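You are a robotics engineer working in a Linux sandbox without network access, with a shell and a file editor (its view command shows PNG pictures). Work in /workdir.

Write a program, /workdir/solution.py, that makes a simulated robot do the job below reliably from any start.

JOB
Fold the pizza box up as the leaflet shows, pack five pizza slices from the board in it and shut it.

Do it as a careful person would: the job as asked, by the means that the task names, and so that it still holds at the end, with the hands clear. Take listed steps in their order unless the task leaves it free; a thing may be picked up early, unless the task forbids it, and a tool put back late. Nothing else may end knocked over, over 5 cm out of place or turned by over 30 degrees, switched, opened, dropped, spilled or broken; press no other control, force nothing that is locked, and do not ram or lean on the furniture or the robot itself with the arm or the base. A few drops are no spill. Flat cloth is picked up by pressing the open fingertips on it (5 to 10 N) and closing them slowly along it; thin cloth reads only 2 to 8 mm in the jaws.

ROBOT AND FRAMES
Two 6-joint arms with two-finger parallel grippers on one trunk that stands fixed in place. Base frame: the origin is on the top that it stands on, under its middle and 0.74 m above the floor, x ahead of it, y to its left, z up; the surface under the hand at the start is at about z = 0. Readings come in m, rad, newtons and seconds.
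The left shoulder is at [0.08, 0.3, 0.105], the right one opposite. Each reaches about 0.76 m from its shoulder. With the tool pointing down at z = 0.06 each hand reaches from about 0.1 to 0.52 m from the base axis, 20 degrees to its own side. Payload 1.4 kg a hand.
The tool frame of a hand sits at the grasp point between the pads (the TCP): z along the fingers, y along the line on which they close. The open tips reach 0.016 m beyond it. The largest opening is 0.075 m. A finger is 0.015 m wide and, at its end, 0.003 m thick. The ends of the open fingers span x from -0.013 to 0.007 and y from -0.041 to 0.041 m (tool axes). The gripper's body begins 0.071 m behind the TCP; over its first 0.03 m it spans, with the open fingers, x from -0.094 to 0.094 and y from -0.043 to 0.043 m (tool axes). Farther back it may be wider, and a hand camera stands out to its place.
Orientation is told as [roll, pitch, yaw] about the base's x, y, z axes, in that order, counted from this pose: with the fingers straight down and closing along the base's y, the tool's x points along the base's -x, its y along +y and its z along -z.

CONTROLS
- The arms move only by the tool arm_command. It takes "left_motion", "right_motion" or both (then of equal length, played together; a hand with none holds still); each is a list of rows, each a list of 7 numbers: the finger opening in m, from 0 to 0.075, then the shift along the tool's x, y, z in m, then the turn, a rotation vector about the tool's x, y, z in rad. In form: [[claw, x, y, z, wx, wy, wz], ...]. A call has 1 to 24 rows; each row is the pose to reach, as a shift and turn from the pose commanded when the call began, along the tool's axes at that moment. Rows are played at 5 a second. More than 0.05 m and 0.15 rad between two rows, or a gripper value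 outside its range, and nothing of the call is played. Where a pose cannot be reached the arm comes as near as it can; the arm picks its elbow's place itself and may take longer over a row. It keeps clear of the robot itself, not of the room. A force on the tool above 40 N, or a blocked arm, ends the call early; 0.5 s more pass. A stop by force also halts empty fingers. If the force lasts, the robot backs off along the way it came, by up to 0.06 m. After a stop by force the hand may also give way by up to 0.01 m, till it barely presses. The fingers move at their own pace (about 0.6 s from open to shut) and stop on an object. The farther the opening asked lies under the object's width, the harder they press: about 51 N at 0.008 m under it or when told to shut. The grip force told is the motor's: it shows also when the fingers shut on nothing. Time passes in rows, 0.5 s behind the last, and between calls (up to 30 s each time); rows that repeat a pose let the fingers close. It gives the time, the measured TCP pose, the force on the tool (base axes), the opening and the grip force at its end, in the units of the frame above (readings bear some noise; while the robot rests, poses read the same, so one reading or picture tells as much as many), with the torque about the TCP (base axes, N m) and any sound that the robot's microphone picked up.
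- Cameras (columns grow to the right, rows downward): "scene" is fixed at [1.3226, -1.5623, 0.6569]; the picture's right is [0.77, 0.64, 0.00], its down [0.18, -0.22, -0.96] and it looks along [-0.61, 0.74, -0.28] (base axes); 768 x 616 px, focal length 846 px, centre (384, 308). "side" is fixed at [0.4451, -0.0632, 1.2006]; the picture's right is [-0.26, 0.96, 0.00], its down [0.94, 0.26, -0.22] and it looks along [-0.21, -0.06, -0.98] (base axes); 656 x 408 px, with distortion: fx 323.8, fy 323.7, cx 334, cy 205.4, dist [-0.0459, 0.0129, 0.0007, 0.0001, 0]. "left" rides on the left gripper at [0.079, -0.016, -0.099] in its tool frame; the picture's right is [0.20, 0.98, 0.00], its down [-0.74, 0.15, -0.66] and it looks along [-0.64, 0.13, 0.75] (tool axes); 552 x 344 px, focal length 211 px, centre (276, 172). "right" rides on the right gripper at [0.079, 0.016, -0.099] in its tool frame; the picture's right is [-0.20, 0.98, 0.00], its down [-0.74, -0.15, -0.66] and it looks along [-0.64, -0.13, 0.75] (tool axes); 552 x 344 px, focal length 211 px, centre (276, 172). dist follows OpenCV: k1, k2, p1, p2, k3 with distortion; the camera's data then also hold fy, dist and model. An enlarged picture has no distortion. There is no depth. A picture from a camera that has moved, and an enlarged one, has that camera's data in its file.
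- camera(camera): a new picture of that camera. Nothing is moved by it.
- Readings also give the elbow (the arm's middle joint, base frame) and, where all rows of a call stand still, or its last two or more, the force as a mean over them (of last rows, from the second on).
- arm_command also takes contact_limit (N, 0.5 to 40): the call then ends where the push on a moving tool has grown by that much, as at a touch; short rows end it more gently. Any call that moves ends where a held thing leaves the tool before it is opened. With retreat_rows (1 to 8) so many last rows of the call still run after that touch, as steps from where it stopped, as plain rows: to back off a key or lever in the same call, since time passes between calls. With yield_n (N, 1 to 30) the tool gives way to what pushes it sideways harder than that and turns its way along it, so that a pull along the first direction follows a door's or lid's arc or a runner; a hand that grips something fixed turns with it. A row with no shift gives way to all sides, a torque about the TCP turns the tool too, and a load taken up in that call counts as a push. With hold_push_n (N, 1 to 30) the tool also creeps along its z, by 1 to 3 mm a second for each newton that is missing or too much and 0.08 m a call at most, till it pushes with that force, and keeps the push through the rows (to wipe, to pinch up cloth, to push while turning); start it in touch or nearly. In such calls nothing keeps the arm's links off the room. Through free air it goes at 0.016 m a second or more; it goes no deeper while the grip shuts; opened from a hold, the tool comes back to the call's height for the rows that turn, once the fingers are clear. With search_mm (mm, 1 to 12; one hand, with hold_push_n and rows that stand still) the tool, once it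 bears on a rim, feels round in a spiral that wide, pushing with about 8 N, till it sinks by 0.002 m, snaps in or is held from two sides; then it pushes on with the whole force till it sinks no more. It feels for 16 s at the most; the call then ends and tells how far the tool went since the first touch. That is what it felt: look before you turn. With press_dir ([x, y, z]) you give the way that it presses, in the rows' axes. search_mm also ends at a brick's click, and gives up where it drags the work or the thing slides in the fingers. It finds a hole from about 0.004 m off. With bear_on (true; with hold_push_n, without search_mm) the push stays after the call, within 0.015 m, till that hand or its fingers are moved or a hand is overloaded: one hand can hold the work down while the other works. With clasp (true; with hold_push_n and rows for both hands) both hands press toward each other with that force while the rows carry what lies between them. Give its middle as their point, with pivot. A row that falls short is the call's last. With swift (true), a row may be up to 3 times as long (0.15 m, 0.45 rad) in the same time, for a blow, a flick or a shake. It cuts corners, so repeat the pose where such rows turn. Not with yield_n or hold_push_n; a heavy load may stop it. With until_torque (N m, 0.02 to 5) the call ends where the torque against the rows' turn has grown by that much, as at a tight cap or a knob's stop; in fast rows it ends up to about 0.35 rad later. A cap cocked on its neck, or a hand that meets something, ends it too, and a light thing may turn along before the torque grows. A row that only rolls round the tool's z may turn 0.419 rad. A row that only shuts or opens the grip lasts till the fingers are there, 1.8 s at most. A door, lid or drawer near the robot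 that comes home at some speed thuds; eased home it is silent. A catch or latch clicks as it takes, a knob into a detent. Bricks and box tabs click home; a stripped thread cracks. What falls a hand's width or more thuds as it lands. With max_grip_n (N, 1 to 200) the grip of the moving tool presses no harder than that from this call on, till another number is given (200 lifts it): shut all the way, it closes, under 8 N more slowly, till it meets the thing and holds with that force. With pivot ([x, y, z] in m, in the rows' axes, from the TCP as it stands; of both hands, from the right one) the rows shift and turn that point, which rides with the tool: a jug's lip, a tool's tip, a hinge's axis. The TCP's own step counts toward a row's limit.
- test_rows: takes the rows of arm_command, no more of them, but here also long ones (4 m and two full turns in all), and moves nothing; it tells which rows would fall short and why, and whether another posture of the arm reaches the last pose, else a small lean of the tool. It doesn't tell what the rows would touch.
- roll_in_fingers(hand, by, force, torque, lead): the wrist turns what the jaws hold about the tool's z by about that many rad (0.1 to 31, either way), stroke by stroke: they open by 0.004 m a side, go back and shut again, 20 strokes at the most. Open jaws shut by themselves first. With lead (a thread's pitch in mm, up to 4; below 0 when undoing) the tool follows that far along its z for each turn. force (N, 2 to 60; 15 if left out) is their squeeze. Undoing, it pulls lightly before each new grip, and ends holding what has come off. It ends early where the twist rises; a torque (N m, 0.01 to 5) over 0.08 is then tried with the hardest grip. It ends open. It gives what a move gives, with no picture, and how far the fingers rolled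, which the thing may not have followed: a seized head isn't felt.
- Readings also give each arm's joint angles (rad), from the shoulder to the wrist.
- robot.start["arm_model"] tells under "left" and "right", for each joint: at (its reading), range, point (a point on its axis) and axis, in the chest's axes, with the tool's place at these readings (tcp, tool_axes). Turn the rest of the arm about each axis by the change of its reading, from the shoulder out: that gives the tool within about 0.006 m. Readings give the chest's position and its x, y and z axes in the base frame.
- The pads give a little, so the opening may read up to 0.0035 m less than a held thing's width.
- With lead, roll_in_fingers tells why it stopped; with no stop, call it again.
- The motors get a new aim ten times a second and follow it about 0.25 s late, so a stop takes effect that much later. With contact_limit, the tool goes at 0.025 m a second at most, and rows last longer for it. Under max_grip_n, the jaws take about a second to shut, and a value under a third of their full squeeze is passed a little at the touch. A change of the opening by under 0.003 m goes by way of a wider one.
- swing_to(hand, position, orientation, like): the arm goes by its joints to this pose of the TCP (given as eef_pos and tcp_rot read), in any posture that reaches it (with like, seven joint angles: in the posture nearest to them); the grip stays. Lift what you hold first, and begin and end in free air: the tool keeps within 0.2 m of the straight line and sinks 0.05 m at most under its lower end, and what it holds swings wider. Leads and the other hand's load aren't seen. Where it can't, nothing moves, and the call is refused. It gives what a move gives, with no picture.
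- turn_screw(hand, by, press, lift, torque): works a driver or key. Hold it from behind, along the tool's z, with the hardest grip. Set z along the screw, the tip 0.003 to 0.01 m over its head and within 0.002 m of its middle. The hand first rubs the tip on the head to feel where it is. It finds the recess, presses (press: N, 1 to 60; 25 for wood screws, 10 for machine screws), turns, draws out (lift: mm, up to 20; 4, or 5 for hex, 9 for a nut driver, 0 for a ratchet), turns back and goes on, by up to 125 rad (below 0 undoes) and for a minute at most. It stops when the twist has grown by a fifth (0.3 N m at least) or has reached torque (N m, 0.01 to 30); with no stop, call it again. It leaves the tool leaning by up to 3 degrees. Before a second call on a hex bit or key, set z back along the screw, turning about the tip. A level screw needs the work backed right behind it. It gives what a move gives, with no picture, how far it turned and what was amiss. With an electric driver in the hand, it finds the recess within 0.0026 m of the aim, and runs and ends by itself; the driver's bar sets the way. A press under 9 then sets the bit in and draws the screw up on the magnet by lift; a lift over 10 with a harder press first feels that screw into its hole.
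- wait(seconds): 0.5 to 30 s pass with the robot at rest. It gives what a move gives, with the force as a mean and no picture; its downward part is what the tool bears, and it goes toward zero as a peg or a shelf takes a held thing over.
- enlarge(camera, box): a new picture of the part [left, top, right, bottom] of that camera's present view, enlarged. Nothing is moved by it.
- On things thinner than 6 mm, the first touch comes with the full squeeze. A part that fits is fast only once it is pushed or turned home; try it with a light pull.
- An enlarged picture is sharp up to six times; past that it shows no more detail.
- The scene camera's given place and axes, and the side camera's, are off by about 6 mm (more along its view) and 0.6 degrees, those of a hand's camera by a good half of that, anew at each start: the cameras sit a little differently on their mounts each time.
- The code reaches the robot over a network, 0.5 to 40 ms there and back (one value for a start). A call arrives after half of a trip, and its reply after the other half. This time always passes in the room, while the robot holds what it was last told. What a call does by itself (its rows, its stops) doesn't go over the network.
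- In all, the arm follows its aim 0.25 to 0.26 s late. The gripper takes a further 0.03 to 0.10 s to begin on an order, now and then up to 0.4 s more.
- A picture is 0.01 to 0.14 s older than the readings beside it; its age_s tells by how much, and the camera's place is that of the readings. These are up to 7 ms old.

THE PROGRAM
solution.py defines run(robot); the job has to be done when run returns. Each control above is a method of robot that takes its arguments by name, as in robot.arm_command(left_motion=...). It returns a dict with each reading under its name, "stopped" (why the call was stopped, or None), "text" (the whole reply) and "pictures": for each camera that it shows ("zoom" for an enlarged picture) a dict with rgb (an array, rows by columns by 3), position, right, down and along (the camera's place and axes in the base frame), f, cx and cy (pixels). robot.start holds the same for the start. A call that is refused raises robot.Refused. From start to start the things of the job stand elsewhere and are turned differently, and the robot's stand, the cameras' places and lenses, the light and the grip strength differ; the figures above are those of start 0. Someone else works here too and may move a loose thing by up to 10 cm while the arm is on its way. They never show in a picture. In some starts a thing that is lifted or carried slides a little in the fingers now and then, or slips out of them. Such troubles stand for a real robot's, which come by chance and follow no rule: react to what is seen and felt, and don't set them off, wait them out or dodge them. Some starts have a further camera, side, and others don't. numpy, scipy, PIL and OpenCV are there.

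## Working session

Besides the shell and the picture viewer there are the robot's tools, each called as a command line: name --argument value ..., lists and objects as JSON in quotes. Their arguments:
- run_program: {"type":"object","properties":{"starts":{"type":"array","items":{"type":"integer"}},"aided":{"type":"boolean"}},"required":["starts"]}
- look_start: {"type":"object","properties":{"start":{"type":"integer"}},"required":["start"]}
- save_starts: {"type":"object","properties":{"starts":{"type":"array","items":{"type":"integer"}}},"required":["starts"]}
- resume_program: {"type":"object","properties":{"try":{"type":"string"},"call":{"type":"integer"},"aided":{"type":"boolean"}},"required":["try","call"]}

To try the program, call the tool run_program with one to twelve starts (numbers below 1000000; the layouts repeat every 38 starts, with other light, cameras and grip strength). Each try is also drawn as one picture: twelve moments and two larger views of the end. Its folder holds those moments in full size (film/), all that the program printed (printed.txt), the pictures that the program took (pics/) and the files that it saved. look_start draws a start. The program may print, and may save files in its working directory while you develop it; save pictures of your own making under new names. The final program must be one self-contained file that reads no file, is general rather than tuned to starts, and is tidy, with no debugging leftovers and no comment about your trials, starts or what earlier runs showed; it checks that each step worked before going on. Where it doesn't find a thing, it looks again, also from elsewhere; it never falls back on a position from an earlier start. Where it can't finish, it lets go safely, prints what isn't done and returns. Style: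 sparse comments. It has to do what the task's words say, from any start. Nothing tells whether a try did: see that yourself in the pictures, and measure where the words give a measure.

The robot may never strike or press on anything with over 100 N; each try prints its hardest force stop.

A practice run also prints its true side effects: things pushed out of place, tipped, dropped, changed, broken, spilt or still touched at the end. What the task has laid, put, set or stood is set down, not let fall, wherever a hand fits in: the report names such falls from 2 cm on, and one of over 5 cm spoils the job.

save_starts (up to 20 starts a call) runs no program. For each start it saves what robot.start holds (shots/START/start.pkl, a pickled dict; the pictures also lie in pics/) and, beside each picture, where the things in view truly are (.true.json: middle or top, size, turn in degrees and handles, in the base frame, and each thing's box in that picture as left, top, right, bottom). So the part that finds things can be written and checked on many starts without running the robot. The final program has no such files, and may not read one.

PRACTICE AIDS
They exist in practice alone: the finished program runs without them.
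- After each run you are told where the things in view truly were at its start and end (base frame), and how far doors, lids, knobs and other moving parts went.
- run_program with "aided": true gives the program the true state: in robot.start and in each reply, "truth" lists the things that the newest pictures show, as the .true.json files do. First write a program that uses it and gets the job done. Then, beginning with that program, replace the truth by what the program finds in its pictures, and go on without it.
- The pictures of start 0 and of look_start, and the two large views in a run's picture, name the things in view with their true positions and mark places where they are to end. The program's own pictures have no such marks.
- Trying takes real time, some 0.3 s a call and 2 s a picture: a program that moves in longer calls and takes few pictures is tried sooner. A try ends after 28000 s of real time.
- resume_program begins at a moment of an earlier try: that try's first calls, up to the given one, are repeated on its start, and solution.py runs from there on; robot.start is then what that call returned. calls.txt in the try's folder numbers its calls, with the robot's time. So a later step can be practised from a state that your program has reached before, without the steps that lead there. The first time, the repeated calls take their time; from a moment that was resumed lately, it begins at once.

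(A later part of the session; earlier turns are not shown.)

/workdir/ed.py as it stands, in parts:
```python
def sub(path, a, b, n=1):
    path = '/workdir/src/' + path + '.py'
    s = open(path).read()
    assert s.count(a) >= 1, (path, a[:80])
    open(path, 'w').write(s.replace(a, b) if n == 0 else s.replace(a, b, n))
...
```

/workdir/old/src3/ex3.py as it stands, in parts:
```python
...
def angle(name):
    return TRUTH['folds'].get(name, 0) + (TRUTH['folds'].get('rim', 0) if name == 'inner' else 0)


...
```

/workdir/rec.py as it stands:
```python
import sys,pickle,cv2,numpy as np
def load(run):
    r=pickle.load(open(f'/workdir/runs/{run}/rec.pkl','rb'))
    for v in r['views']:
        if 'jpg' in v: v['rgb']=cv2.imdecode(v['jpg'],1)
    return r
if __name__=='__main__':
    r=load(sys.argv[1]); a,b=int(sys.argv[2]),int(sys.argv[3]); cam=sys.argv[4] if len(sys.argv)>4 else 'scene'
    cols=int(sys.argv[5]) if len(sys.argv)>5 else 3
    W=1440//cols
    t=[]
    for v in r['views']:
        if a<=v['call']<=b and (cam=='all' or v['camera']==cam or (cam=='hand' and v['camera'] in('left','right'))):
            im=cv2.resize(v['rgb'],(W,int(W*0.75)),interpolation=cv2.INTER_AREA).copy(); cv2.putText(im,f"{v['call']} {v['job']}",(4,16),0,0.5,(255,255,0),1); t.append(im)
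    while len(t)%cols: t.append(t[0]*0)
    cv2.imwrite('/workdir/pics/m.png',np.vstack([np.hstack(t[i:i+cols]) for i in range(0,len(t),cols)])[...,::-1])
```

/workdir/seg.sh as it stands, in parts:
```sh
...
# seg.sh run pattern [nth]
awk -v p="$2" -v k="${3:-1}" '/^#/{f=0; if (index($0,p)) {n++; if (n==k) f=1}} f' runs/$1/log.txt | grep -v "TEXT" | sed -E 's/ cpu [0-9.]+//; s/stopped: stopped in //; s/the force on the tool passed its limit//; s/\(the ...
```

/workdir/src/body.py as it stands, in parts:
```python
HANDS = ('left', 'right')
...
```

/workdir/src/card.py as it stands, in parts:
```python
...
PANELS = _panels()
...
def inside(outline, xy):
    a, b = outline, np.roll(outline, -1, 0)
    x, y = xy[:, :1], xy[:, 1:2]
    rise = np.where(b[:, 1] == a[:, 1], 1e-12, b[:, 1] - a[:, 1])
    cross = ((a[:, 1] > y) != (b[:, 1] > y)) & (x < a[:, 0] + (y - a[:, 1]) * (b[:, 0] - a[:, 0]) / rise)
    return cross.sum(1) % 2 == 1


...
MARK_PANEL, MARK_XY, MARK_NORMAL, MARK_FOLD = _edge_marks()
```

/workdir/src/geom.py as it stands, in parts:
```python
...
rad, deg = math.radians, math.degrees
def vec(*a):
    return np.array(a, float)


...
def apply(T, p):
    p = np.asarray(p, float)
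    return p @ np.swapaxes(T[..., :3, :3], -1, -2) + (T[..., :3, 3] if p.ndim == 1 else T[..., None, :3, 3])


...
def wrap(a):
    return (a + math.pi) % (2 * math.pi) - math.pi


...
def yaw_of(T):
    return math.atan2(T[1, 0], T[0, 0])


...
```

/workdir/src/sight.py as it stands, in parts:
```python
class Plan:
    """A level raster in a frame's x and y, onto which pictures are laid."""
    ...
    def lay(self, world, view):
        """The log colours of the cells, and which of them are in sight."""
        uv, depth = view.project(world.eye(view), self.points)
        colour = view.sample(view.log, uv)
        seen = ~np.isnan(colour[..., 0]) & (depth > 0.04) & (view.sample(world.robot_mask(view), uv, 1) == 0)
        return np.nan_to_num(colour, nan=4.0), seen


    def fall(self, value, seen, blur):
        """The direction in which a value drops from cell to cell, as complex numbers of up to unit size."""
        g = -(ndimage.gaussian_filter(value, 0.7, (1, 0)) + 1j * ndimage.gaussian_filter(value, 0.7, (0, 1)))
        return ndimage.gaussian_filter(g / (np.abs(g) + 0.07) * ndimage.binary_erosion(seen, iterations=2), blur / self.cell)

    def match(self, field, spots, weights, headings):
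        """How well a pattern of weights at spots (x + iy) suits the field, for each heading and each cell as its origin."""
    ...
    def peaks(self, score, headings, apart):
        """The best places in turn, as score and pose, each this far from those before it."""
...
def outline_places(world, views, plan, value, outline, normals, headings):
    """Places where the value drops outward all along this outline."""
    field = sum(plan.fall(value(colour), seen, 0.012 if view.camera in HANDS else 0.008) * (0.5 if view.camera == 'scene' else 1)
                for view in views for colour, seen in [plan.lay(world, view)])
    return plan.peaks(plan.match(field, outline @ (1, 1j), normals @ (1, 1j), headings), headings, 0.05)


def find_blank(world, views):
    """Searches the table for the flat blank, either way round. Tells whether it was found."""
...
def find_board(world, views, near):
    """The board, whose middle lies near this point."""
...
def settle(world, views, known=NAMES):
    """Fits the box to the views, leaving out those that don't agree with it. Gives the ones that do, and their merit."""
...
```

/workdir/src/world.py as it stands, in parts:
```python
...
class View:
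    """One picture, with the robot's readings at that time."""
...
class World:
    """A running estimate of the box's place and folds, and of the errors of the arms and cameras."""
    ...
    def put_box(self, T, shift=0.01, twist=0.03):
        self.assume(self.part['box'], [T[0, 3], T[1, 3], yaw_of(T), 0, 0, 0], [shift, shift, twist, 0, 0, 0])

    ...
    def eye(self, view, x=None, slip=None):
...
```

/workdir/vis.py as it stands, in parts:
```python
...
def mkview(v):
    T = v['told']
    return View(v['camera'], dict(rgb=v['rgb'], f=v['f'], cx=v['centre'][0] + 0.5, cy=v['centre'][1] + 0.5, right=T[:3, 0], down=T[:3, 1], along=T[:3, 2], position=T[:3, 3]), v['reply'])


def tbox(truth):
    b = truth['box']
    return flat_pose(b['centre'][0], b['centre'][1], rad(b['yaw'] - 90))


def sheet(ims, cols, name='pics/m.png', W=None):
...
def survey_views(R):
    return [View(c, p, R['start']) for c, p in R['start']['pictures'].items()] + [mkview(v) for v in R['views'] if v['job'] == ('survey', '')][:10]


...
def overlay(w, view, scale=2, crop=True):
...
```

```bash
cd /workdir && for r in 036 037 038 040 041 042 043 044 045 046; do echo -n "$r: "; for d in runs/${r}_*; do tail -1 $d/log.txt 2>/dev/null| grep real | awk '{printf "%s/%s/%s ", $2,$4,$6}'; done; echo; done; cat fk.sh; sed -n 1,200p fake.py | cut -c1-170 | head -120
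```

```text
036: 1557/886/237 1378/771/154 1401/814/189 1516/851/181 1658/919/189 1173/643/158 
037: 1050/616/146 927/554/127 1021/598/145 982/573/142 
038: 1434/802/175 1223/630/152 1696/940/226 1925/1082/238 
040: 1107/546/135 1281/628/153 392/184/50 1372/673/157 1313/660/96 1174/555/157 1121/524/148 1186/556/106 1324/657/109 1252/629/145 1231/618/93 933/470/165 
041: 269/164/11 162/98/8 277/163/12 150/93/8 3/0/2 290/181/11 77/52/4 161/100/7 209/125/10 243/148/10 217/130/10 299/182/12 
042: 250/145/9 215/119/9 176/110/8 173/95/8 171/97/7 282/168/12 188/116/7 152/98/7 159/96/7 233/131/10 166/92/8 244/154/9 
043: 1150/576/74 2264/1111/147 1263/613/95 577/309/55 1061/559/62 1211/589/72 1486/710/124 803/446/59 1141/576/63 1335/644/94 432/208/16 852/428/65 
044: 1280/654/79 1105/596/61 1541/827/124 440/252/14 346/188/12 1003/516/75 1842/960/189 1916/1023/179 1620/877/121 358/207/12 1792/934/185 1575/809/124 
045: 1493/975/108 1363/879/105 1773/1139/135 1338/812/99 1465/937/108 1632/1008/124 609/390/55 1445/884/90 854/513/78 1475/936/109 
046: 2842/1504/515 2551/1292/531 2330/1154/316 2667/1384/359 3439/1501/726 106/71/14 2818/1503/367 2701/1410/372 112/71/15 1951/877/407 
#!/bin/bash
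for n in "$@"; do OMP_NUM_THREADS=1 timeout 900 python3 fake.py $n > f$n.txt 2>&1; done
"""Kinematic stand-in for the robot, to test the planning."""
import pickle, sys, json, glob, time
for f in 'geom kin card body world space rig ops site plan jobs sight packer'.split():
    exec(compile(open(f'/workdir/src/{f}.py').read(), f'src/{f}.py', 'exec'))
np.set_printoptions(suppress=True, precision=1, linewidth=200)
def things(n):
    T = {}; sl = {}
    for f in glob.glob(f'/workdir/shots/{n}/pics/*.true.json'):
        for t in json.load(open(f))['things']:
            T[t['name']] = t
            if t['name'] == 'pizza slice': sl[tuple(t['centre'])] = t
    return T, list(sl.values())
class Fake:
    class Refused(Exception): pass
    def __init__(self, n):
        self.start = pickle.load(open(f'/workdir/shots/{n}/start.pkl', 'rb'))
        self.chain = {h: Chain(self.start, h) for h in HANDS}
        self.T = {h: read_pose(self.start, h) for h in HANDS}
        self.w = {h: 0.075 for h in HANDS}
        self.t = 0
    def reply(self):
        r = dict(stopped=None, text='heard: click', time=self.t)
        for h in HANDS:
            r[h + '_eef_pos'] = self.T[h][:3, 3]; r[h + '_tcp_rot'] = Rotation.from_matrix(self.T[h][:3, :3] @ DOWN).as_euler('xyz')
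            r[h + '_joint angles'] = np.insert(self.chain[h].joints([self.T[h]])[0][0], 2, 0)
            r[h + '_width'] = self.w[h]; r[h + '_force'] = np.zeros(3); r[h + '_gripper_force'] = 0
        return r
    def arm_command(self, **a):
        for h in HANDS:
            if h + '_motion' in a:
                row = a[h + '_motion'][-1]
                self.T[h] = self.T[h] @ pose(row[1:4], turn(row[4:], 1.0)); self.w[h] = max(row[0], 0.042 if a.get('max_grip_n') == 6.5 else 0.003)
                self.t += 0.5 + 0.2 * len(a[h + '_motion'])
        return self.reply()
    def swing_to(self, hand, position, orientation, like):
        self.T[hand] = pose(position, Rotation.from_euler('xyz', orientation).as_matrix() @ DOWN)
        return self.reply()
class Sim(Packer):
    def feel(self, hand, step, spot, height, stay=0):
        self.move(hand, step); return 0.0
    def check_box(self, hand): return self.world.box()
    def check_slice(self, hand, piece): return piece
    def check_packed(self, hand): self.packed += 1
    def find_pizza(self):
        if not self.site.slices: raise Stuck('no pizza')
    def look(self, hand, likely, doubtful):
        if len(likely) > 1:
            for name, a in (likely[0] if self.failed else likely[2]).items():
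                if self.job.name[0] == 'crack' and name == self.job.name[1] and not self.failed: a = likely[1][name]
                self.world.assume(self.world.index(name), a, 0)
    def bring_nearer(self, piece):
        t = time.process_time(); self.save('a')
        try: spot = super().bring_nearer(piece)
        except Snag as e:
            print('SNAG', e); raise
        self.site.slices.append(spot); print('nearer', (piece[:2, 3] * 1e3).round(), (spot[:2, 3] * 1e3).round(), f'cpu {time.process_time() - t:.1f}')
    def save(self, tag):
        pickle.dump((self.world.x, self.site.slices, self.robot.T, self.robot.w, self.holding, self.packed), open(f'/workdir/fail{self.n}{tag}.pkl', 'wb'))
    def perform(self, *a):
        try: super().perform(*a)
        except Snag as e:
            self.failed = True; print('SNAG', e, end=' '); raise
    def attempt(self, job, hand, way, *a):
        self.job, self.failed, t = job, False, time.process_time(); self.save('a')
        super().attempt(job, hand, way, *a)
        print(f'{job.name[0]} {job.name[1]} {hand[0]} cost {way.cost:.1f} t={self.now["time"]:.0f} cpu {time.process_time() - t:.1f}', flush=True)
        if self.failed: __import__('shutil').copy(f'/workdir/fail{self.n}a.pkl', f'/workdir/fail{self.n}.pkl')
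    def relocate(self, jobs, ready, shun):
        t = time.process_time(); self.save('a')
        try: h = super().relocate(jobs, ready, shun)
        except Snag as e:
            print('SNAG', e, [j.name for j in ready], flush=True); __import__('shutil').copy(f'/workdir/fail{self.n}a.pkl', f'/workdir/fail{self.n}.pkl')
            if isinstance(e, NoPlace) and not shun: raise Stuck(f'no place {ready[0].name}')
            raise
        print(f'#{h[0]}', *(self.world.x[:3] * [1e3, 1e3, 57.3]).round().astype(int), f'cpu {time.process_time() - t:.1f}', flush=True)
def setup(n):
    T, sl = things(n)
    g = Sim(Fake(n)); g.n = n
    b = T.get('board') or dict(centre=np.mean([t['centre'] for t in sl], 0), yaw=sl[0]['yaw'])
    g.site = Site(*pickle.load(open('/workdir/tables.pkl', 'rb'))[n], flat_pose(*b['centre'][:2], rad(b['yaw'])), [pose(vec(*t['centre']) - 0.01 * Z, turn(Z, rad(t['yaw']
    g.packed = 5 - len(sl)
    g.world.put_box(flat_pose(*T['pizza box']['centre'][:2], rad(T['pizza box']['yaw'] - 90)))
    return g
def restore(n):
    g = setup(n)
    g.world.x, g.site.slices, g.robot.T, g.robot.w, g.holding, g.packed = pickle.load(open(f'/workdir/fail{n}.pkl', 'rb'))
    g.now = g.robot.reply()
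    for h in HANDS: g.rebase(h, g.robot.w[h])
    return g
if __name__ == '__main__':
    g = (restore if sys.argv[2:] else setup)(int(sys.argv[1]))
    try:
        g.work(); print('DONE', round(g.now['time']), 'drags', g.attempts['drag', 'box'], 'cpu', round(time.process_time()))
    except Stuck as e:
        print('STUCK', e)
```

```bash
cd /workdir && awk '/^#/{if (index($0,"lock")) f=1} f' runs/046_start8/log.txt | grep -v "^SNAG stopped\|stops so far" | sed -E 's/ cpu [0-9.]+//; s/stopped: stopped in //; s/the force on the tool passed its limit//; s/\(the readings.*//' | cut -c1-150 | sed -n 10,60p; echo; awk '/^#/{if (index($0,"lock")) f=1} f' runs/046_start17/log.txt | grep -v "^SNAG stopped\|stops so far" | sed -E 's/ cpu [0-9.]+//; s/stopped: stopped in //; s/the force on the tool passed its limit//; s/\(the readings.*//' | cut -c1-190 | sed -n 14,60p
```

```text
  r tip=68,71,62 w=56 e=0,-1,0 F=-2,0,8 g=0 ear+=111 ear-=111 front=94 inner=14 rim=56 side+=80 side-=80
  r tip=67,71,50 w=56 e=0,-1,-0 F=-3,-4,20 g=0 box=391,-238,1 -165 t0 ear+=113 ear-=113 inner=33 side+=84 side-=84
   row 6 (right hand):  at 48 N 
   TEXT stopped in row 6 (right hand):  at 48 N 
   study riscsi front:51/1.00 side+:82/1.00 ear+:81/1.00 side-:82/1.00 ear-:81/1.00
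   look 410,-235,-158 err -1,0,0 -> ear+=81 ear-=81 front=51 rim=41 side-=82 
# ('lock', 'front') right cost 0.0 call 367 t=648
  hold l tip=-44,-84,0 w=0 e=0,0,-0 F=-1,2,19 g=43 box=411,-235,2 -158 t0 ear+=81 ear-=82 front=51 inner=17 rim=31
   check 1 moved 1,-0,0 err -0,-0,1
  r tip=178,-1,58 w=56 e=-0,1,-1 F=2,-0,0 g=0 
  r tip=68,1,79 w=56 e=2,-4,-0 F=-4,-1,-1 g=0 box=411,-235,2 -157 t0 ear+=90 ear-=90 front=87 inner=22 rim=39 side+=80 side-=81
  r tip=61,2,61 w=56 e=1,-3,-0 F=-2,0,5 g=0 inner=37 rim=47
  r tip=58,3,48 w=56 e=0,-2,-0 F=1,0,6 g=0 ear+=94 ear-=94 front=89 rim=59 side+=84 side-=84
  r tip=60,1,25 w=40 e=-0,-1,0 F=-2,-2,6 g=1 front=91 inner=45 rim=84 side+=89 side-=89
   row 5 (right hand): the held thing left the tool; the commanded pose is now the measured one
   TEXT stopped in row 5 (right hand): the held thing left the tool; the commanded pose is now the measured one
  r tip=68,0,18 w=26 e=0,-1,-0 F=-1,-1,-1 g=4 box=412,-235,2 -157 t0 ear+=91 ear-=91 inner=56 rim=98
   TEXT heard: click, click
  r tip=61,-3,16 w=9 e=2,-2,-2 F=0,1,7 g=56 box=426,-231,4 -161 t2 ear+=90 inner=101 rim=79
  r tip=61,-3,16 w=9 e=2,-2,-2 F=0,1,7 g=56 
  r tip=69,1,69 w=34 e=0,-1,-0 F=1,-0,-1 g=0 box=425,-231,2 -161 t0 
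   study riscsi front:90/0.00
   study riscsiri front:90/0.00
   TEXT heard: thud, thud
   study riscsiriri front:90/0.00
   study scsiririle front:90/0.00
   look 424,-231,-161 err -561,-235,-3 -> ear+=90 ear-=90 front=90 inner=97 rim=83 side+=90 side-=89 
# ('drag', 'box') for ('pry', 'wing+') call 404 t=715
SNAG no wall in the fingers
   study ri LOST
   study ririscsi LOST
   study ririscsile LOST
   study riscsileri LOST
STUCK the box was lost from sight
real 1951 sim 877

   row 5 (left hand): the held thing left the tool; the commanded pose is now the measured one
   TEXT stopped in row 5 (left hand): the held thing left the tool; the commanded pose is now the measured one
  l tip=67,33,19 w=30 e=-1,-0,0 F=-1,1,0 g=3 ear+=90 ear-=90 inner=53
   row 5 (left hand):  at 40 N 
   TEXT heard: click, click
   TEXT stopped in row 5 (left hand):  at 40 N 
   study lescsi front:94/0.41 side+:89/1.00 ear+:93/0.18 side-:89/1.00 ear-:85/0.00
   TEXT right hand out of reach, approached as far as the arm can: row 2 (row 2: the arm would meet the other arm; short by 0.005 m and 0.07 rad)
SNAG out of reach
   row 3 (left hand): the arm was blocked (arm near the other arm); the commanded pose is now the meas
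   TEXT stopped in row 3 (left hand): the arm was blocked (arm near the other arm); the commanded pose is now the measured one
   study lescsi front:94/0.43 side+:89/1.00 ear+:93/0.18 side-:89/1.00 ear-:85/0.00
   study lescsi front:94/0.40 side+:89/1.00 ear+:93/0.18 side-:89/1.00 ear-:85/0.00
   study lescsi front:93/0.42 side+:89/1.00 ear+:93/0.18 side-:89/1.00 ear-:85/0.00
   look 285,-184,103 err -2,0,-0 -> ear+=93 ear-=85 front=93 inner=-1 rim=32 side+=89 side-=89 WRONG inner:-1~103 rim:32~76
# ('lock', 'front') left cost 0.0 call 420 t=1172
  hold r tip=-52,4,1 w=0 e=0,0,-0 F=-1,-4,19 g=43 box=287,-184,2 -257 t0 inner=103 rim=76 side-=89
SNAG no free path
   row 5 (right hand):  at 40 N 
   TEXT stopped in row 5 (right hand):  at 40 N 
   study lescsi front:89/0.90
   look 307,-214,97 err -3,-1,0 -> ear+=90 ear-=90 front=89 inner=98 rim=81 
# ('pry', 'flap') right cost 0.0 call 432 t=1209
   check 1 moved -0,-0,0 err -4,-2,0
  r tip=-286,-0,0 w=74 e=0,0,0 F=-2,2,8 g=0 box=310,-213,2 -263 t0 heel+=85
  r tip=-287,1,-3 w=74 e=-1,1,-1 F=-1,9,27 g=0 
  r tip=-283,0,-4 w=66 e=-1,1,-1 F=1,-3,27 g=13 box=311,-216,2 -263 t0 
  r tip=-258,-2,14 w=35 e=4,1,1 F=1,0,15 g=0 box=305,-210,2 -262 t0 flap=11
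  r tip=-313,-5,63 w=75 e=-3,-2,-1 F=-3,1,-0 g=0 box=305,-211,2 -262 t0 
   study riscsi flap:10/1.00
   look 302,-212,99 err -3,-1,1 -> flap=10 
# ('pry', 'flap') right cost 0.0 call 446 t=1229
   check 1 moved 1,-1,0 err -2,-2,1
  r tip=-286,-0,-0 w=75 e=0,0,0 F=4,-2,12 g=0 
  r tip=-285,0,-3 w=75 e=0,1,0 F=0,-1,29 g=0 
  r tip=-279,1,-4 w=67 e=1,1,0 F=2,-7,27 g=15 
  r tip=-265,-1,19 w=44 e=0,0,1 F=0,-5,14 g=7 box=305,-211,2 -261 t0 flap=85
  r tip=-314,-5,61 w=75 e=-3,-2,-1 F=-2,1,-1 g=0 box=305,-210,2 -261 t0 flap=42
   study riscsi flap:44/1.00
   look 301,-211,99 err -4,-1,-0 -> flap=44 
# ('pry', 'wing-') right cost 0.0 call 458 t=1242
   check 1 moved 1,-1,0 err -3,-2,0
  r tip=-191,-130,0 w=75 e=0,0,0 F=-2,-1,10 g=0 
  r tip=-190,-129,-6 w=74 e=1,1,-1 F=-8,0,27 g=0 
  r tip=-190,-127,-8 w=62 e=1,1,-1 F=1,1,25 g=10 box=306,-210,2 -261 t0 
  r tip=-191,-100,10 w=32 e=0,4,0 F=-2,1,16 g=0 box=295,-212,2 -261 t0 wing-=9
  r tip=-196,-167,65 w=75 e=0,-4,1 F=-2,-0,-1 g=0 box=299,-214,2 -261 t0 
```

```bash
cd /workdir && cat > t_x.py <<'E'
from vis import *
R=rec.load('046_start8')
for c in R['record']:
    r=c['reply']
    if 672<r['time']<716:
        print(round(r['time']),c['name'],[ (k,len(v)) for k,v in c['args'].items() if 'motion' in k], 'L',(np.array(r['left_eef_pos'])*1000).round(), np.degrees(r['left_tcp_rot']).round(),'R',(np.array(r['right_eef_pos'])*1000).round(), np.degrees(r['right_tcp_rot']).round())
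print([(v['call'],v['camera'],round(v['reply']['time'])) for v in R['views'] if v['call']>380][:14])
E
python3 t_x.py; python3 rec.py 046_start8 384 404 all 4; cat src/space.py src/site.py
```

```text
673 arm_command [('right_motion', 19)] L [ 420. -129.   14.] [ -0. -31. -51.] R [ 361. -263.   67.] [  4.   0. -70.]
675 arm_command [('right_motion', 7)] L [ 420. -129.   14.] [ -0. -31. -51.] R [ 359. -261.   43.] [ -1.   0. -70.]
677 arm_command [('right_motion', 5)] L [ 421. -131.   18.] [ -0. -32. -50.] R [ 352. -262.   36.] [ -3.   0. -70.]
679 arm_command [('right_motion', 6)] L [ 422. -131.   18.] [  0. -32. -50.] R [ 354. -262.   35.] [ -1.   1. -70.]
683 arm_command [('right_motion', 18)] L [ 421. -135.   21.] [ -1. -33. -51.] R [ 356. -259.   35.] [  5.   2. -72.]
685 arm_command [('right_motion', 6)] L [ 421. -133.   19.] [ -1. -32. -51.] R [ 351. -265.   88.] [  3.   0. -70.]
690 arm_command [('left_motion', 7)] L [ 423. -133.   56.] [ -1. -32. -50.] R [ 346. -265.   89.] [  2.   1. -71.]
692 arm_command [('left_motion', 10)] L [343.  72. 132.] [  0.   0. -40.] R [ 346. -265.   89.] [  2.   1. -71.]
695 arm_command [('right_motion', 10)] L [342.  72. 132.] [  0.   1. -40.] R [ 366. -257.  125.] [ 1. -2.  5.]
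703 arm_command [('right_motion', 13)] L [342.  72. 132.] [  0.   1. -40.] R [ 331. -320.  155.] [ 17.  15. -64.]
715 arm_command [('left_motion', 11)] L [ 315. -170.  133.] [ -0. -33. -62.] R [ 330. -319.  155.] [ 17.  16. -64.]
[(381, 'scene', 669), (383, 'scene', 673), (385, 'scene', 675), (387, 'scene', 677), (390, 'scene', 683), (391, 'scene', 683), (393, 'scene', 685), (394, 'right', 685), (395, 'scene', 685), (396, 'side', 685), (400, 'right', 695), (402, 'right', 703), (404, 'left', 715), (412, 'right', 756)]


# The gripper as balls (x, y, z, radius in tool axes): one closed finger, and the body.
FINGER_BALLS = np.array([(x, y, z, r) for xs, y, z, r in [
    ((1,), 1.5, 12, 4), ((2, -12), 3, 2, 5), ((2, -11, -24), 4, -10, 5.5), ((0, -18, -37), 7, -24, 8), ((-3, -28, -55), 10, -38, 11),
    ((-5, -42, -80), 12, -50, 12)] for x in xs]) / 1000
BODY_BALLS = np.array([(x, y, -65, 12) for x in (-83, -57, -31, -4) for y in (-36, -12, 12, 36)]
                      + [(-53, 0, z, 44) for z in (-110, -150, -190)] + [(x, 0, -110, 27) for x in (10, 42, 74)]) / 1000
FINGERS = 2 * len(FINGER_BALLS)
HAND_BALLS = np.vstack([FINGER_BALLS, FINGER_BALLS * (1, -1, 1, 1), BODY_BALLS])
SPREAD = np.outer(np.sign(HAND_BALLS[:, 1]) * (np.arange(len(HAND_BALLS)) < FINGERS), (0, 0.5, 0, 0))


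def carried(Ts, balls):
    centres = apply(Ts, balls[..., :3])
    return np.concatenate([centres, np.broadcast_to(balls[..., 3:], centres.shape[:-1] + (1,))], -1)


def string_of_balls(capsules, counts, extra=0.0):
    return np.concatenate([np.concatenate([a + (b - a) * s, np.full(a.shape[:-1] + (1,), r + extra)], -1)[..., None, :]
                           for (a, b, r), n in zip(capsules, counts) for s in np.linspace(0, 1, n)], -2)


def hand_balls(Ts, jaw):
    return carried(Ts, HAND_BALLS + np.asarray(jaw)[..., None, None] * SPREAD)


def arm_balls(chain, qs, jaw):
    """Fingers, gripper body and arm, for a stack of postures."""
    arm = string_of_balls(arm_capsules(chain, qs)[2:], (6, 2, 5, 2, 2), 0.006)
    return np.concatenate([hand_balls(chain.forward(qs), jaw), arm[..., 1:, :]], -2)


class Space:
    """Things to keep clear of: slabs (frame, low corner, high corner) and balls."""

    def __init__(self, slabs=(), balls=None):
        self.slabs = list(slabs)
        balls = np.zeros((0, 4)) if balls is None else balls.reshape(-1, 4)
        self.trees = [(r, spatial.cKDTree(balls[balls[:, 3] == r, :3])) for r in np.unique(balls[:, 3])]

    def clearance(self, balls):
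        """The free distance around each ball."""
        centre = balls[..., :3]
        free = np.ones(centre.shape[:-1])
        for T, low, high in self.slabs:
            p = (centre - T[:3, 3]) @ T[:3, :3]
            free = np.minimum(free, np.linalg.norm(np.maximum(np.maximum(low - p, p - high), 0), axis=-1))
        for r, tree in self.trees:
            free = np.minimum(free, tree.query(centre, distance_upper_bound=r + 0.12)[0] - r)
        return free - balls[..., 3]


TABLE_SLAB = (np.eye(4), vec(-2, -2, -1), vec(2, 2, 0))
POST_BALLS = string_of_balls(POST, (2, 16), 0.003)


def card_slabs(box, folds, without=()):
    return [(box @ T, vec(*PANELS[name]['outline'].min(0), 0), vec(*PANELS[name]['outline'].max(0), THICK))
            for name, T in panel_frames(folds).items() if name not in without]


def lying(folds):
    return [name for name, T in panel_frames(folds).items() if apply(T, np.insert(PANELS[name]['outline'], 2, 0, 1))[:, 2].max() < 0.008]


def joint_path(postures, step=0.07):
    out = [postures[0][None]]
    for a, b in zip(postures, postures[1:]):
        out.append(np.linspace(a, b, 1 + max(1, math.ceil(np.abs(b - a).max() / step)))[1:])
    return np.vstack(out)


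def free_path(chain, space, qa, qb, jaw, load=None):
    """Postures that lead from qa to qb through free air, or None."""
    low, high = chain.range[:, 0] + 0.1, chain.range[:, 1] - 0.1

    def free(qs):
        balls = arm_balls(chain, qs, jaw)
        return space.clearance(balls if load is None else np.concatenate([balls, carried(chain.forward(qs), load)], -2))

    def room(qs):
        return chain.joints(chain.forward(qs))[1].min()

    def raised(q, by):
        up = chain.joints([shifted(chain.forward(q), by * Z)])[0][0]
        return np.clip(np.r_[up[:5], q[5]], low, high)

    def routes():
        rng = np.random.default_rng(1)
        yield []
        for top in (0.08, 0.11, 0.15, 0.2, 0.26):
            yield [raised(q, max(0.0, top - chain.forward(q)[2, 3])) for q in (qa, qb)]
        for k in range(100):
            middle = np.clip((qa + qb) / 2 + rng.normal(size=6) * (0.2 + k / 100), low, high)
            yield [raised(qa, rng.uniform(0, 0.12)), raised(middle, rng.uniform(0, 0.2)), raised(qb, rng.uniform(0, 0.12))]

    ends, least = free(np.array([qa, qb])) - 0.003, min(0.07, room(np.array([qa, qb])) - 0.02)
    for margin in (0.015, 0.006):
        for route in routes():
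            qs = joint_path([qa, *route, qb])
            gone = np.r_[0, np.cumsum(np.abs(np.diff(qs, axis=0)).max(1))][:, None]
            need = np.minimum(margin, np.minimum(ends[0] + margin * gone, ends[1] + margin * (gone[-1] - gone)))
            if room(qs) >= least and (free(qs) >= need).all():
                return [qa, *route, qb]


BOARD = vec(0.1175, 0.15, 0.012)
FEET = [(flat_pose(0.06, y, 0), vec(0.042, 0.102, 0.05)) for y in (0.3, -0.3)] + [(np.eye(4), vec(0.055, 0.055, 0.07))]
SLICE = vec(0.021, 0.0525, 0.02)


def outside(frame, half, xy):
    """The distance of points from a rectangle on the table; below zero inside it."""
    d = np.abs((xy[..., :2] - frame[:2, 3]) @ frame[:2, :2]) - half[:2]
    return np.linalg.norm(np.maximum(d, 0), axis=-1) + np.minimum(d.max(-1), 0)


class Site:
    """The table and what stands on it besides the box."""

    def __init__(self, table, half, board, slices):
        self.table, self.half, self.board, self.slices = table, half, board, slices

    def slabs(self):
        return [(self.board, BOARD * (-1, -1, 0), BOARD)] + [(T, SLICE * (-1, -1, 0), SLICE) for T in self.slices] + [
            (foot, half * (-1, -1, 0), half) for foot, half in FEET[:2]]

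    def support(self, xy):
        return -outside(self.table, self.half, xy)

    def room(self, xy, height):
        """The room to spare around points of the card that are at this height: to the board, the stand and the feet."""
        free = np.ones((len(xy), 3))
        free[:, 1] = xy[:, 0] - 0.09 + np.maximum(0, 0.42 - np.abs(xy[:, 1]))
        if height < 0.016:
            free[:, 0] = outside(self.board, BOARD, xy) - 0.015
        elif height < 0.04 and self.slices:
            free[:, 0] = np.min([outside(T, SLICE, xy) for T in self.slices], 0) - 0.012
        if height > 0.0045:
            free[:, 2] = np.min([outside(foot, half, xy) for foot, half in FEET], 0) - 0.02
        return free
```

View /workdir/pics/m.png

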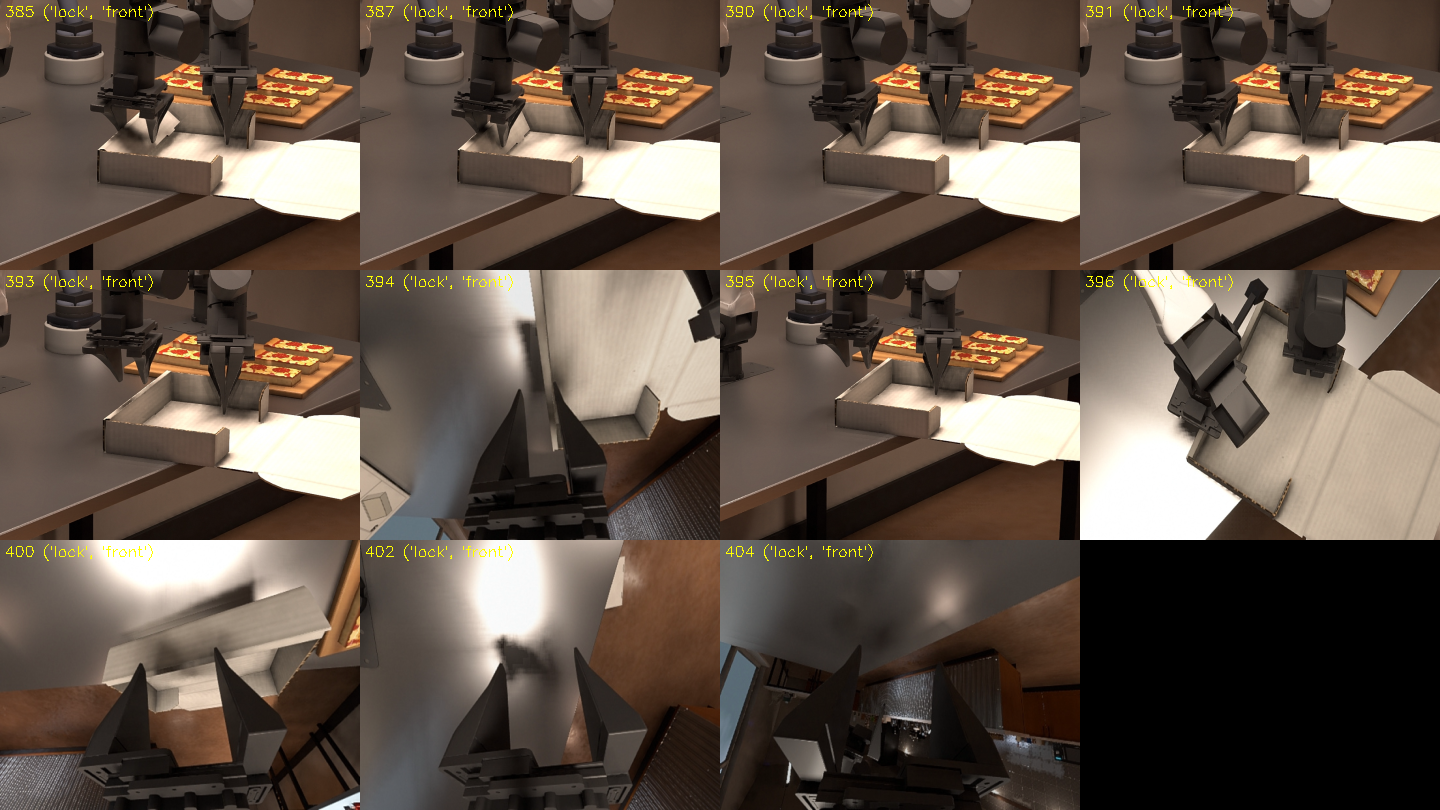

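```bash
cd /workdir && cat > t_x.py <<'E'
from vis import *
ims=[]
for run in ('046_start5','046_start19'):
    R=rec.load(run)
    w=World(R['start'])
    views=[View(c,p,R['start']) for c,p in R['start']['pictures'].items()]+[mkview(v) for v in R['views']]
    n=len(R['start']['pictures'])+(10 if run[-1]=='5' else 8)
    print(run,len(views),[v.camera[:2] for v in views], R['views'][-1]['truth']['box'])
    views=views[:n]
    beyond = MARK_XY + 0.012 * MARK_NORMAL
    rim = ~np.any([inside(panel['outline'], beyond) for panel in PANELS.values()], 0)
    places = outline_places(w, views, Plan(np.eye(4), (-0.3, -0.9), (0.95, 0.9), 0.008), lambda colour: colour.mean(2),
                            MARK_XY[rim], MARK_NORMAL[rim], np.radians(np.arange(0, 360, 4)))
    for s,T in itertools.islice(places,6): print(round(s),(T[:2,3]*1000).round(),round(deg(yaw_of(T))))
    w.put_box(tbox(R['views'][-1]['truth']),0.015,0.05)
    for v in views:
        print(v.camera,round(settle(w,[v])[1]),end='; ')
    print(w.x[:3]*[1000,1000,57.3])
    ims+=[overlay(w,v,1,False) for v in views[len(R['start']['pictures']):]]
sheet(ims,5)
E
python3 t_x.py
```

```text
046_start5 24 ['sc', 'ri', 'le', 'si', 'sc', 'si', 'sc', 'si', 'le', 'le', 'le', 'ri', 'ri', 'ri', 'sc', 'si', 'sc', 'si', 'le', 'le', 'le', 'ri', 'ri', 'ri'] {'name': 'pizza box', 'centre': [0.252, 0.087, 0.002], 'size': [0.253, 0.158, 0.003], 'yaw': 77.0, 'tilt': 0, 'foot_top_z': [0.0, 0.003]}
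394 [404. 108.] 48
389 [300.   4.] -136
360 [260. -36.] -136
359 [356.  52.] 44
337 [468. 164.] 48
332 [516. 212.] 48
scene 242; right 21; left 82; side 10; scene 329; side 174; scene 376; side 91; left 0; left 88; left 87; right 0; right 85; right 209; [251.4  87.5 -12.8]
046_start19 19 ['sc', 'ri', 'le', 'sc', 'sc', 'le', 'le', 'le', 'ri', 'ri', 'ri', 'sc', 'sc', 'le', 'le', 'le', 'ri', 'ri', 'ri'] {'name': 'pizza box', 'centre': [0.391, -0.302, 0.002], 'size': [0.253, 0.158, 0.003], 'yaw': 89.0, 'tilt': 0, 'foot_top_z': [0.0, 0.003]}
216 [ 460. -372.] -84
215 [ 460. -316.] -88
215 [ 452. -188.] 96
201 [ 444. -100.] -84
201 [ 452. -244.] -88
194 [428. -52.] -64
scene 245; right 83; left 0; scene 404; scene 504; left 0; left 60; left 26; right 163; right 126; right 64; [ 371.2 -296.    -1. ]
```

View /workdir/pics/m.png

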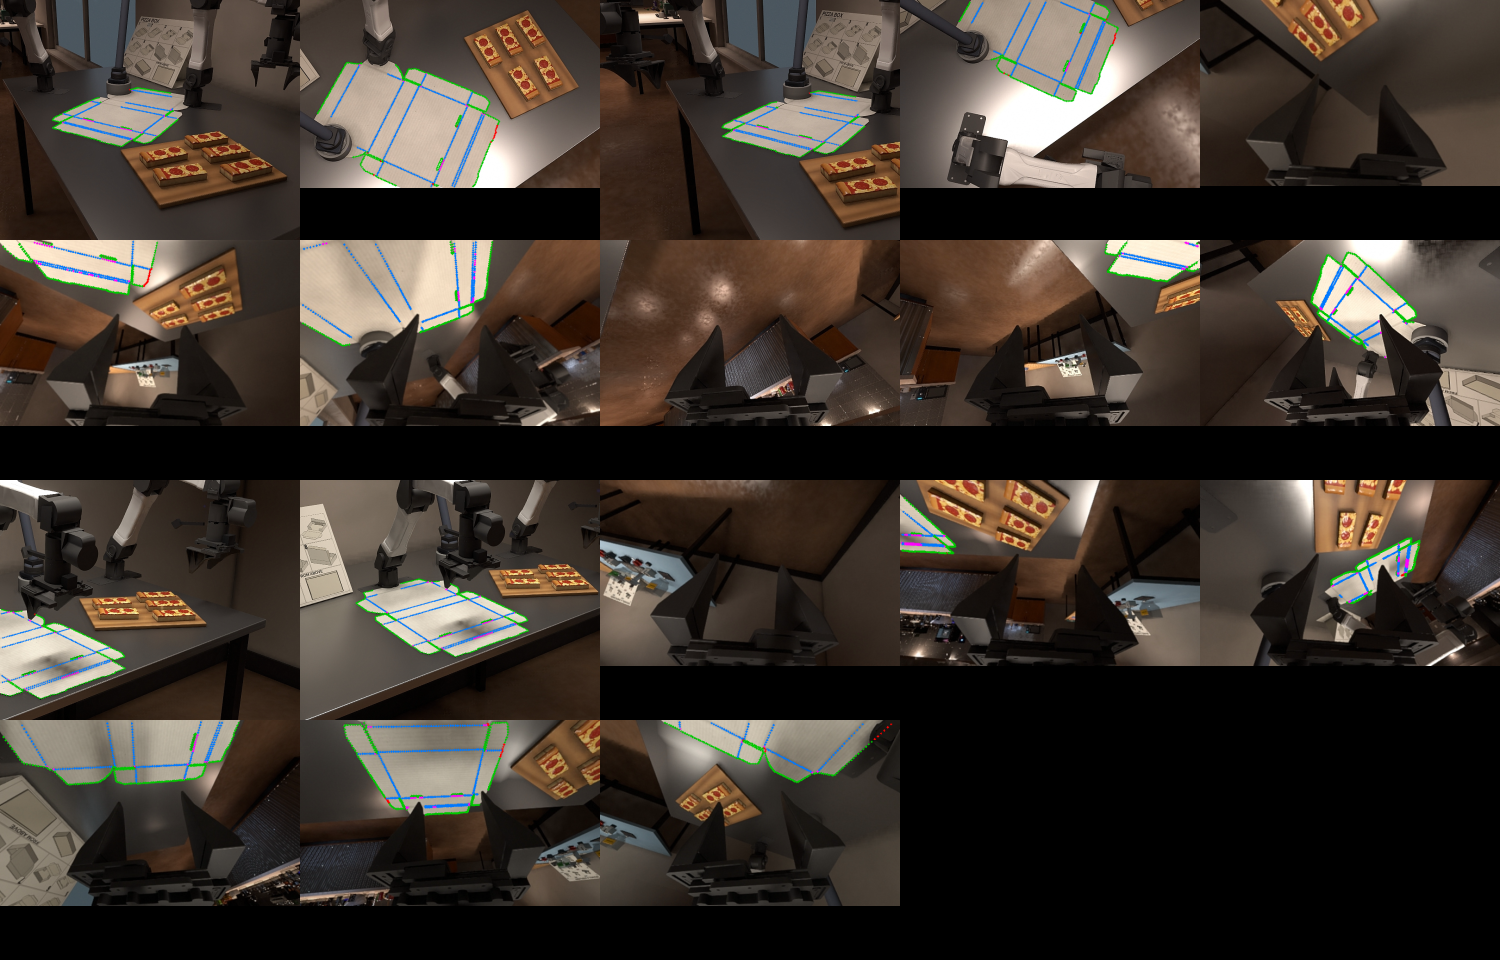

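```bash
cd /workdir && cat ed.py && mkdir -p old/v047b && cp src/*.py old/v047b/ && python3 - <<'E'
from ed import *
sub('sight','''    field = sum(plan.fall(value(colour), seen, 0.012 if view.camera in HANDS else 0.008) * (0.5 if view.camera == 'scene' else 1)
                for view in views for colour, seen in [plan.lay(world, view)])
    return plan.peaks(plan.match(field, outline @ (1, 1j), normals @ (1, 1j), headings), headings, 0.05)
''','''    field, count, spots, normals = 0, 1, outline @ (1, 1j), normals @ (1, 1j)
    for view in views:
        colour, seen = plan.lay(world, view)
        weight = 0.5 if view.camera == 'scene' else 1
        field, count = field + weight * plan.fall(value(colour), seen, 0.012 if view.camera in HANDS else 0.008), count + weight * seen
    sides = [np.round(np.angle(normals) / rad(90)) % 4 == k for k in range(4)]
    score = sum(np.sqrt(np.maximum(plan.match(field / count, spots[side], normals[side], headings) / side.sum(), 0) + 0.01) for side in sides)
    return plan.peaks(score, headings, 0.05)
''')
E
cat > t_x.py <<'E'
from vis import *
import glob
for run in sorted(glob.glob('runs/046*')):
    R=rec.load(run[5:])
    sv=[v for v in R['views'] if v['job']==('survey','')]
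    for noside in ((0,1) if 'side' in R['start']['pictures'] else (1,)):
        w=World(R['start'])
        n=10 if 'side' in R['start']['pictures'] else 8
        views=[View(c,p,R['start']) for c,p in R['start']['pictures'].items()]+[mkview(v) for v in sv[:n]]
        views=[v for v in views if not(noside and v.camera=='side')]
        t=time.process_time()
        beyond = MARK_XY + 0.012 * MARK_NORMAL
        rim = ~np.any([inside(panel['outline'], beyond) for panel in PANELS.values()], 0)
        places = outline_places(w, views, Plan(np.eye(4), (-0.3, -0.9), (0.95, 0.9), 0.008), lambda colour: colour.mean(2),
                                MARK_XY[rim], MARK_NORMAL[rim], np.radians(np.arange(0, 360, 4)))
        B=tbox(sv[n-1]['truth']); c=apply(B,(-0.066,0,0))
        print(run[9:],noside,[(round(float(s),2),round(1e3*np.linalg.norm(apply(T,(-0.066,0,0))-c)),round(deg(wrap(yaw_of(T)-yaw_of(B))))) for s,T in itertools.islice(places,3)],round(time.process_time()-t,1),end=' ')
        ok=find_blank(w,views); print(ok,((w.x[:2]-B[:2,3])*1e3).round(),round(deg(wrap(w.x[2]-yaw_of(B)))),round(time.process_time()-t,1),end=' ')
        b=sv[n-1]['truth']['board']
        if b: T=find_board(w,views,vec(*b['centre'])+(0.03,-0.04,0)); print('board',((T[:2,3]-b['centre'][:2])*1e3).round(),round(deg(yaw_of(T))-b['yaw'])%180)
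        else: print()
E
python3 t_x.py
```

```text
def sub(path, a, b, n=1):
    path = '/workdir/src/' + path + '.py'
    s = open(path).read()
    assert s.count(a) >= 1, (path, a[:80])
    open(path, 'w').write(s.replace(a, b) if n == 0 else s.replace(a, b, n))
def between(path, a, b, new):
    path = '/workdir/src/' + path + '.py'
    s = open(path).read()
    i = s.index(a); j = s.index(b, i) if b else len(s)
    open(path, 'w').write(s[:i] + new + s[j:])
start0 1 [(1.76, 9, 3), (1.56, 4, 179), (1.44, 248, -177)] 1.5 True [-8. -1.] 0 8.6 board [-6.  0.] 179
start10 1 [(1.58, 27, -2), (1.42, 84, 42), (1.41, 28, -178)] 0.9 True [-10.   1.] 0 9.4 board [-10.   0.] 178
start12 0 [(1.66, 3, 1), (1.43, 12, -179), (1.41, 83, -99)] 1.3 True [-7.  1.] 0 9.4 board [-6.  0.] 1
start12 1 [(1.81, 8, 1), (1.6, 37, 173), (1.56, 49, -3)] 0.9 True [-6. -1.] 0 9.0 board [-6. -4.] 1
start14 1 [(1.53, 21, 2), (1.46, 14, -174), (1.31, 23, 150)] 0.9 True [-12.  -1.] 0 8.6 board [-14.   0.] 1
start17 0 [(1.54, 27, -4), (1.43, 25, 176), (1.42, 146, 4)] 1.1 True [ 2. -1.] 0 9.1 board [ 2. -4.] 1
start17 1 [(1.62, 30, 0), (1.49, 146, 4), (1.45, 25, 176)] 0.9 True [ 2. -1.] 0 8.8 board [  2. -12.] 1
start19 1 [(1.34, 128, -83), (1.34, 309, -63), (1.34, 127, 125)] 0.9 False [ 69. -70.] -83 10.3 board [10.  0.] 0
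start2 1 [(1.73, 14, -1), (1.48, 25, 167), (1.44, 62, 3)] 0.9 True [ 2. -2.] 0 8.4 board [ 2. -8.] 0
start3 0 [(1.57, 38, 29), (1.57, 31, -155), (1.57, 66, 5)] 1.3 False [7. 2.] 29 10.4 board [-2. 12.] 178
start3 1 [(1.59, 1, 1), (1.45, 37, -151), (1.42, 14, -175)] 1.0 True [-5. -4.] 0 9.7 board [-10.  -4.] 178
start5 0 [(1.5, 170, 61), (1.5, 168, -123), (1.48, 94, 93)] 1.0 False [144.  21.] 61 10.8 board [-2.  8.] 1
start5 1 [(1.47, 4, 1), (1.43, 50, 1), (1.4, 4, 177)] 0.9 True [-1.  0.] 0 8.9 board [-2.  0.] 1
start8 0 [(1.8, 28, 0), (1.76, 26, -176), (1.38, 330, 88)] 1.0 True [-4.  0.] 0 8.7 board [-2.  0.] 179
start8 1 [(1.92, 28, 0), (1.74, 40, 180), (1.34, 239, 88)] 1.0 True [-4. -0.] 0 7.8 board [-2.  0.] 179
```

```bash
cd /workdir && cat > t_x.py <<'E'
from vis import *
import glob
beyond = MARK_XY + 0.012 * MARK_NORMAL
rim = ~np.any([inside(panel['outline'], beyond) for panel in PANELS.values()], 0)
plan=Plan(np.eye(4), (-0.3, -0.9), (0.95, 0.9), 0.008)
ims=[]
for run in sorted(glob.glob('runs/046*')):
    R=rec.load(run[5:])
    sv=[v for v in R['views'] if v['job']==('survey','')]
    w=World(R['start'])
    n=10 if 'side' in R['start']['pictures'] else 8
    allv=[View(c,p,R['start']) for c,p in R['start']['pictures'].items()]+[mkview(v) for v in sv[:n]]
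    B=tbox(sv[n-1]['truth']); c=apply(B,(-0.066,0,0))
    for cams in (('scene',),('side',),HANDS):
        views=[v for v in allv if v.camera in cams]
        if not views: continue
        places = outline_places(w, views, plan, lambda colour: colour.mean(2), MARK_XY[rim], MARK_NORMAL[rim], np.radians(np.arange(0, 360, 4)))
        print(run[9:],cams[0],[(round(float(s),2),round(1e3*np.linalg.norm(apply(T,(-0.066,0,0))-c)),round(deg(wrap(yaw_of(T)-yaw_of(B))))) for s,T in itertools.islice(places,3)])
        if run[14:] in ('5','19','3'):
            L=[plan.lay(w,v) for v in views]
            im=sum(c*s[...,None] for c,s in L)/(sum(s for c,s in L)[...,None]+1e-6)
            ims.append(np.clip(np.exp(im)-12,0,255).astype('uint8'))
sheet(ims,3)
E
python3 t_x.py
```

```text
start0 scene [(1.81, 9, 3), (1.54, 60, 3), (1.5, 4, 179)]
start0 left [(1.43, 414, 87), (1.41, 7, -1), (1.39, 259, 151)]
start10 scene [(1.91, 27, -2), (1.67, 30, 178), (1.52, 86, -90)]
start10 left [(1.32, 131, -158), (1.29, 125, 26), (1.28, 220, -174)]
start12 scene [(2.1, 8, 1), (1.69, 11, -179), (1.38, 45, 177)]
start12 side [(1.65, 429, 93), (1.58, 433, -91), (1.56, 90, -99)]
start12 left [(1.58, 18, 1), (1.48, 44, -167), (1.4, 66, -147)]
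start14 scene [(1.74, 25, 2), (1.52, 22, -178), (1.33, 28, 150)]
start14 left [(1.27, 835, -38), (1.26, 838, 146), (1.24, 246, -90)]
start17 scene [(1.82, 30, 0), (1.48, 27, -180), (1.47, 146, 4)]
start17 side [(1.51, 152, -80), (1.47, 158, 108), (1.42, 115, -104)]
start17 left [(1.56, 9, 0), (1.53, 452, 108), (1.49, 457, -80)]
start19 scene [(1.87, 10, 1), (1.53, 19, -179), (1.5, 154, -91)]
start19 left [(1.41, 177, -3), (1.4, 187, 169), (1.35, 247, 69)]
start2 scene [(2.01, 14, -1), (1.66, 10, 179), (1.5, 62, 3)]
start2 left [(1.39, 42, -13), (1.37, 39, 131), (1.36, 25, 167)]
start3 scene [(1.6, 9, 1), (1.35, 5, -179), (1.27, 77, 5)]
start3 side [(1.63, 99, 5), (1.55, 95, -179), (1.5, 504, 5)]
start3 left [(1.41, 21, 5), (1.35, 43, -147), (1.34, 16, -175)]
start5 scene [(1.72, 32, 1), (1.43, 34, 177), (1.35, 88, -91)]
start5 side [(1.61, 157, 65), (1.56, 163, -123), (1.56, 156, -123)]
start5 left [(1.43, 12, 1), (1.35, 12, 177), (1.3, 281, -39)]
start8 scene [(2.12, 28, 0), (1.81, 34, 180), (1.47, 174, 180)]
start8 side [(1.47, 632, -104), (1.45, 660, -96), (1.43, 712, 168)]
start8 left [(1.32, 676, -92), (1.31, 18, 0), (1.3, 680, 84)]
```

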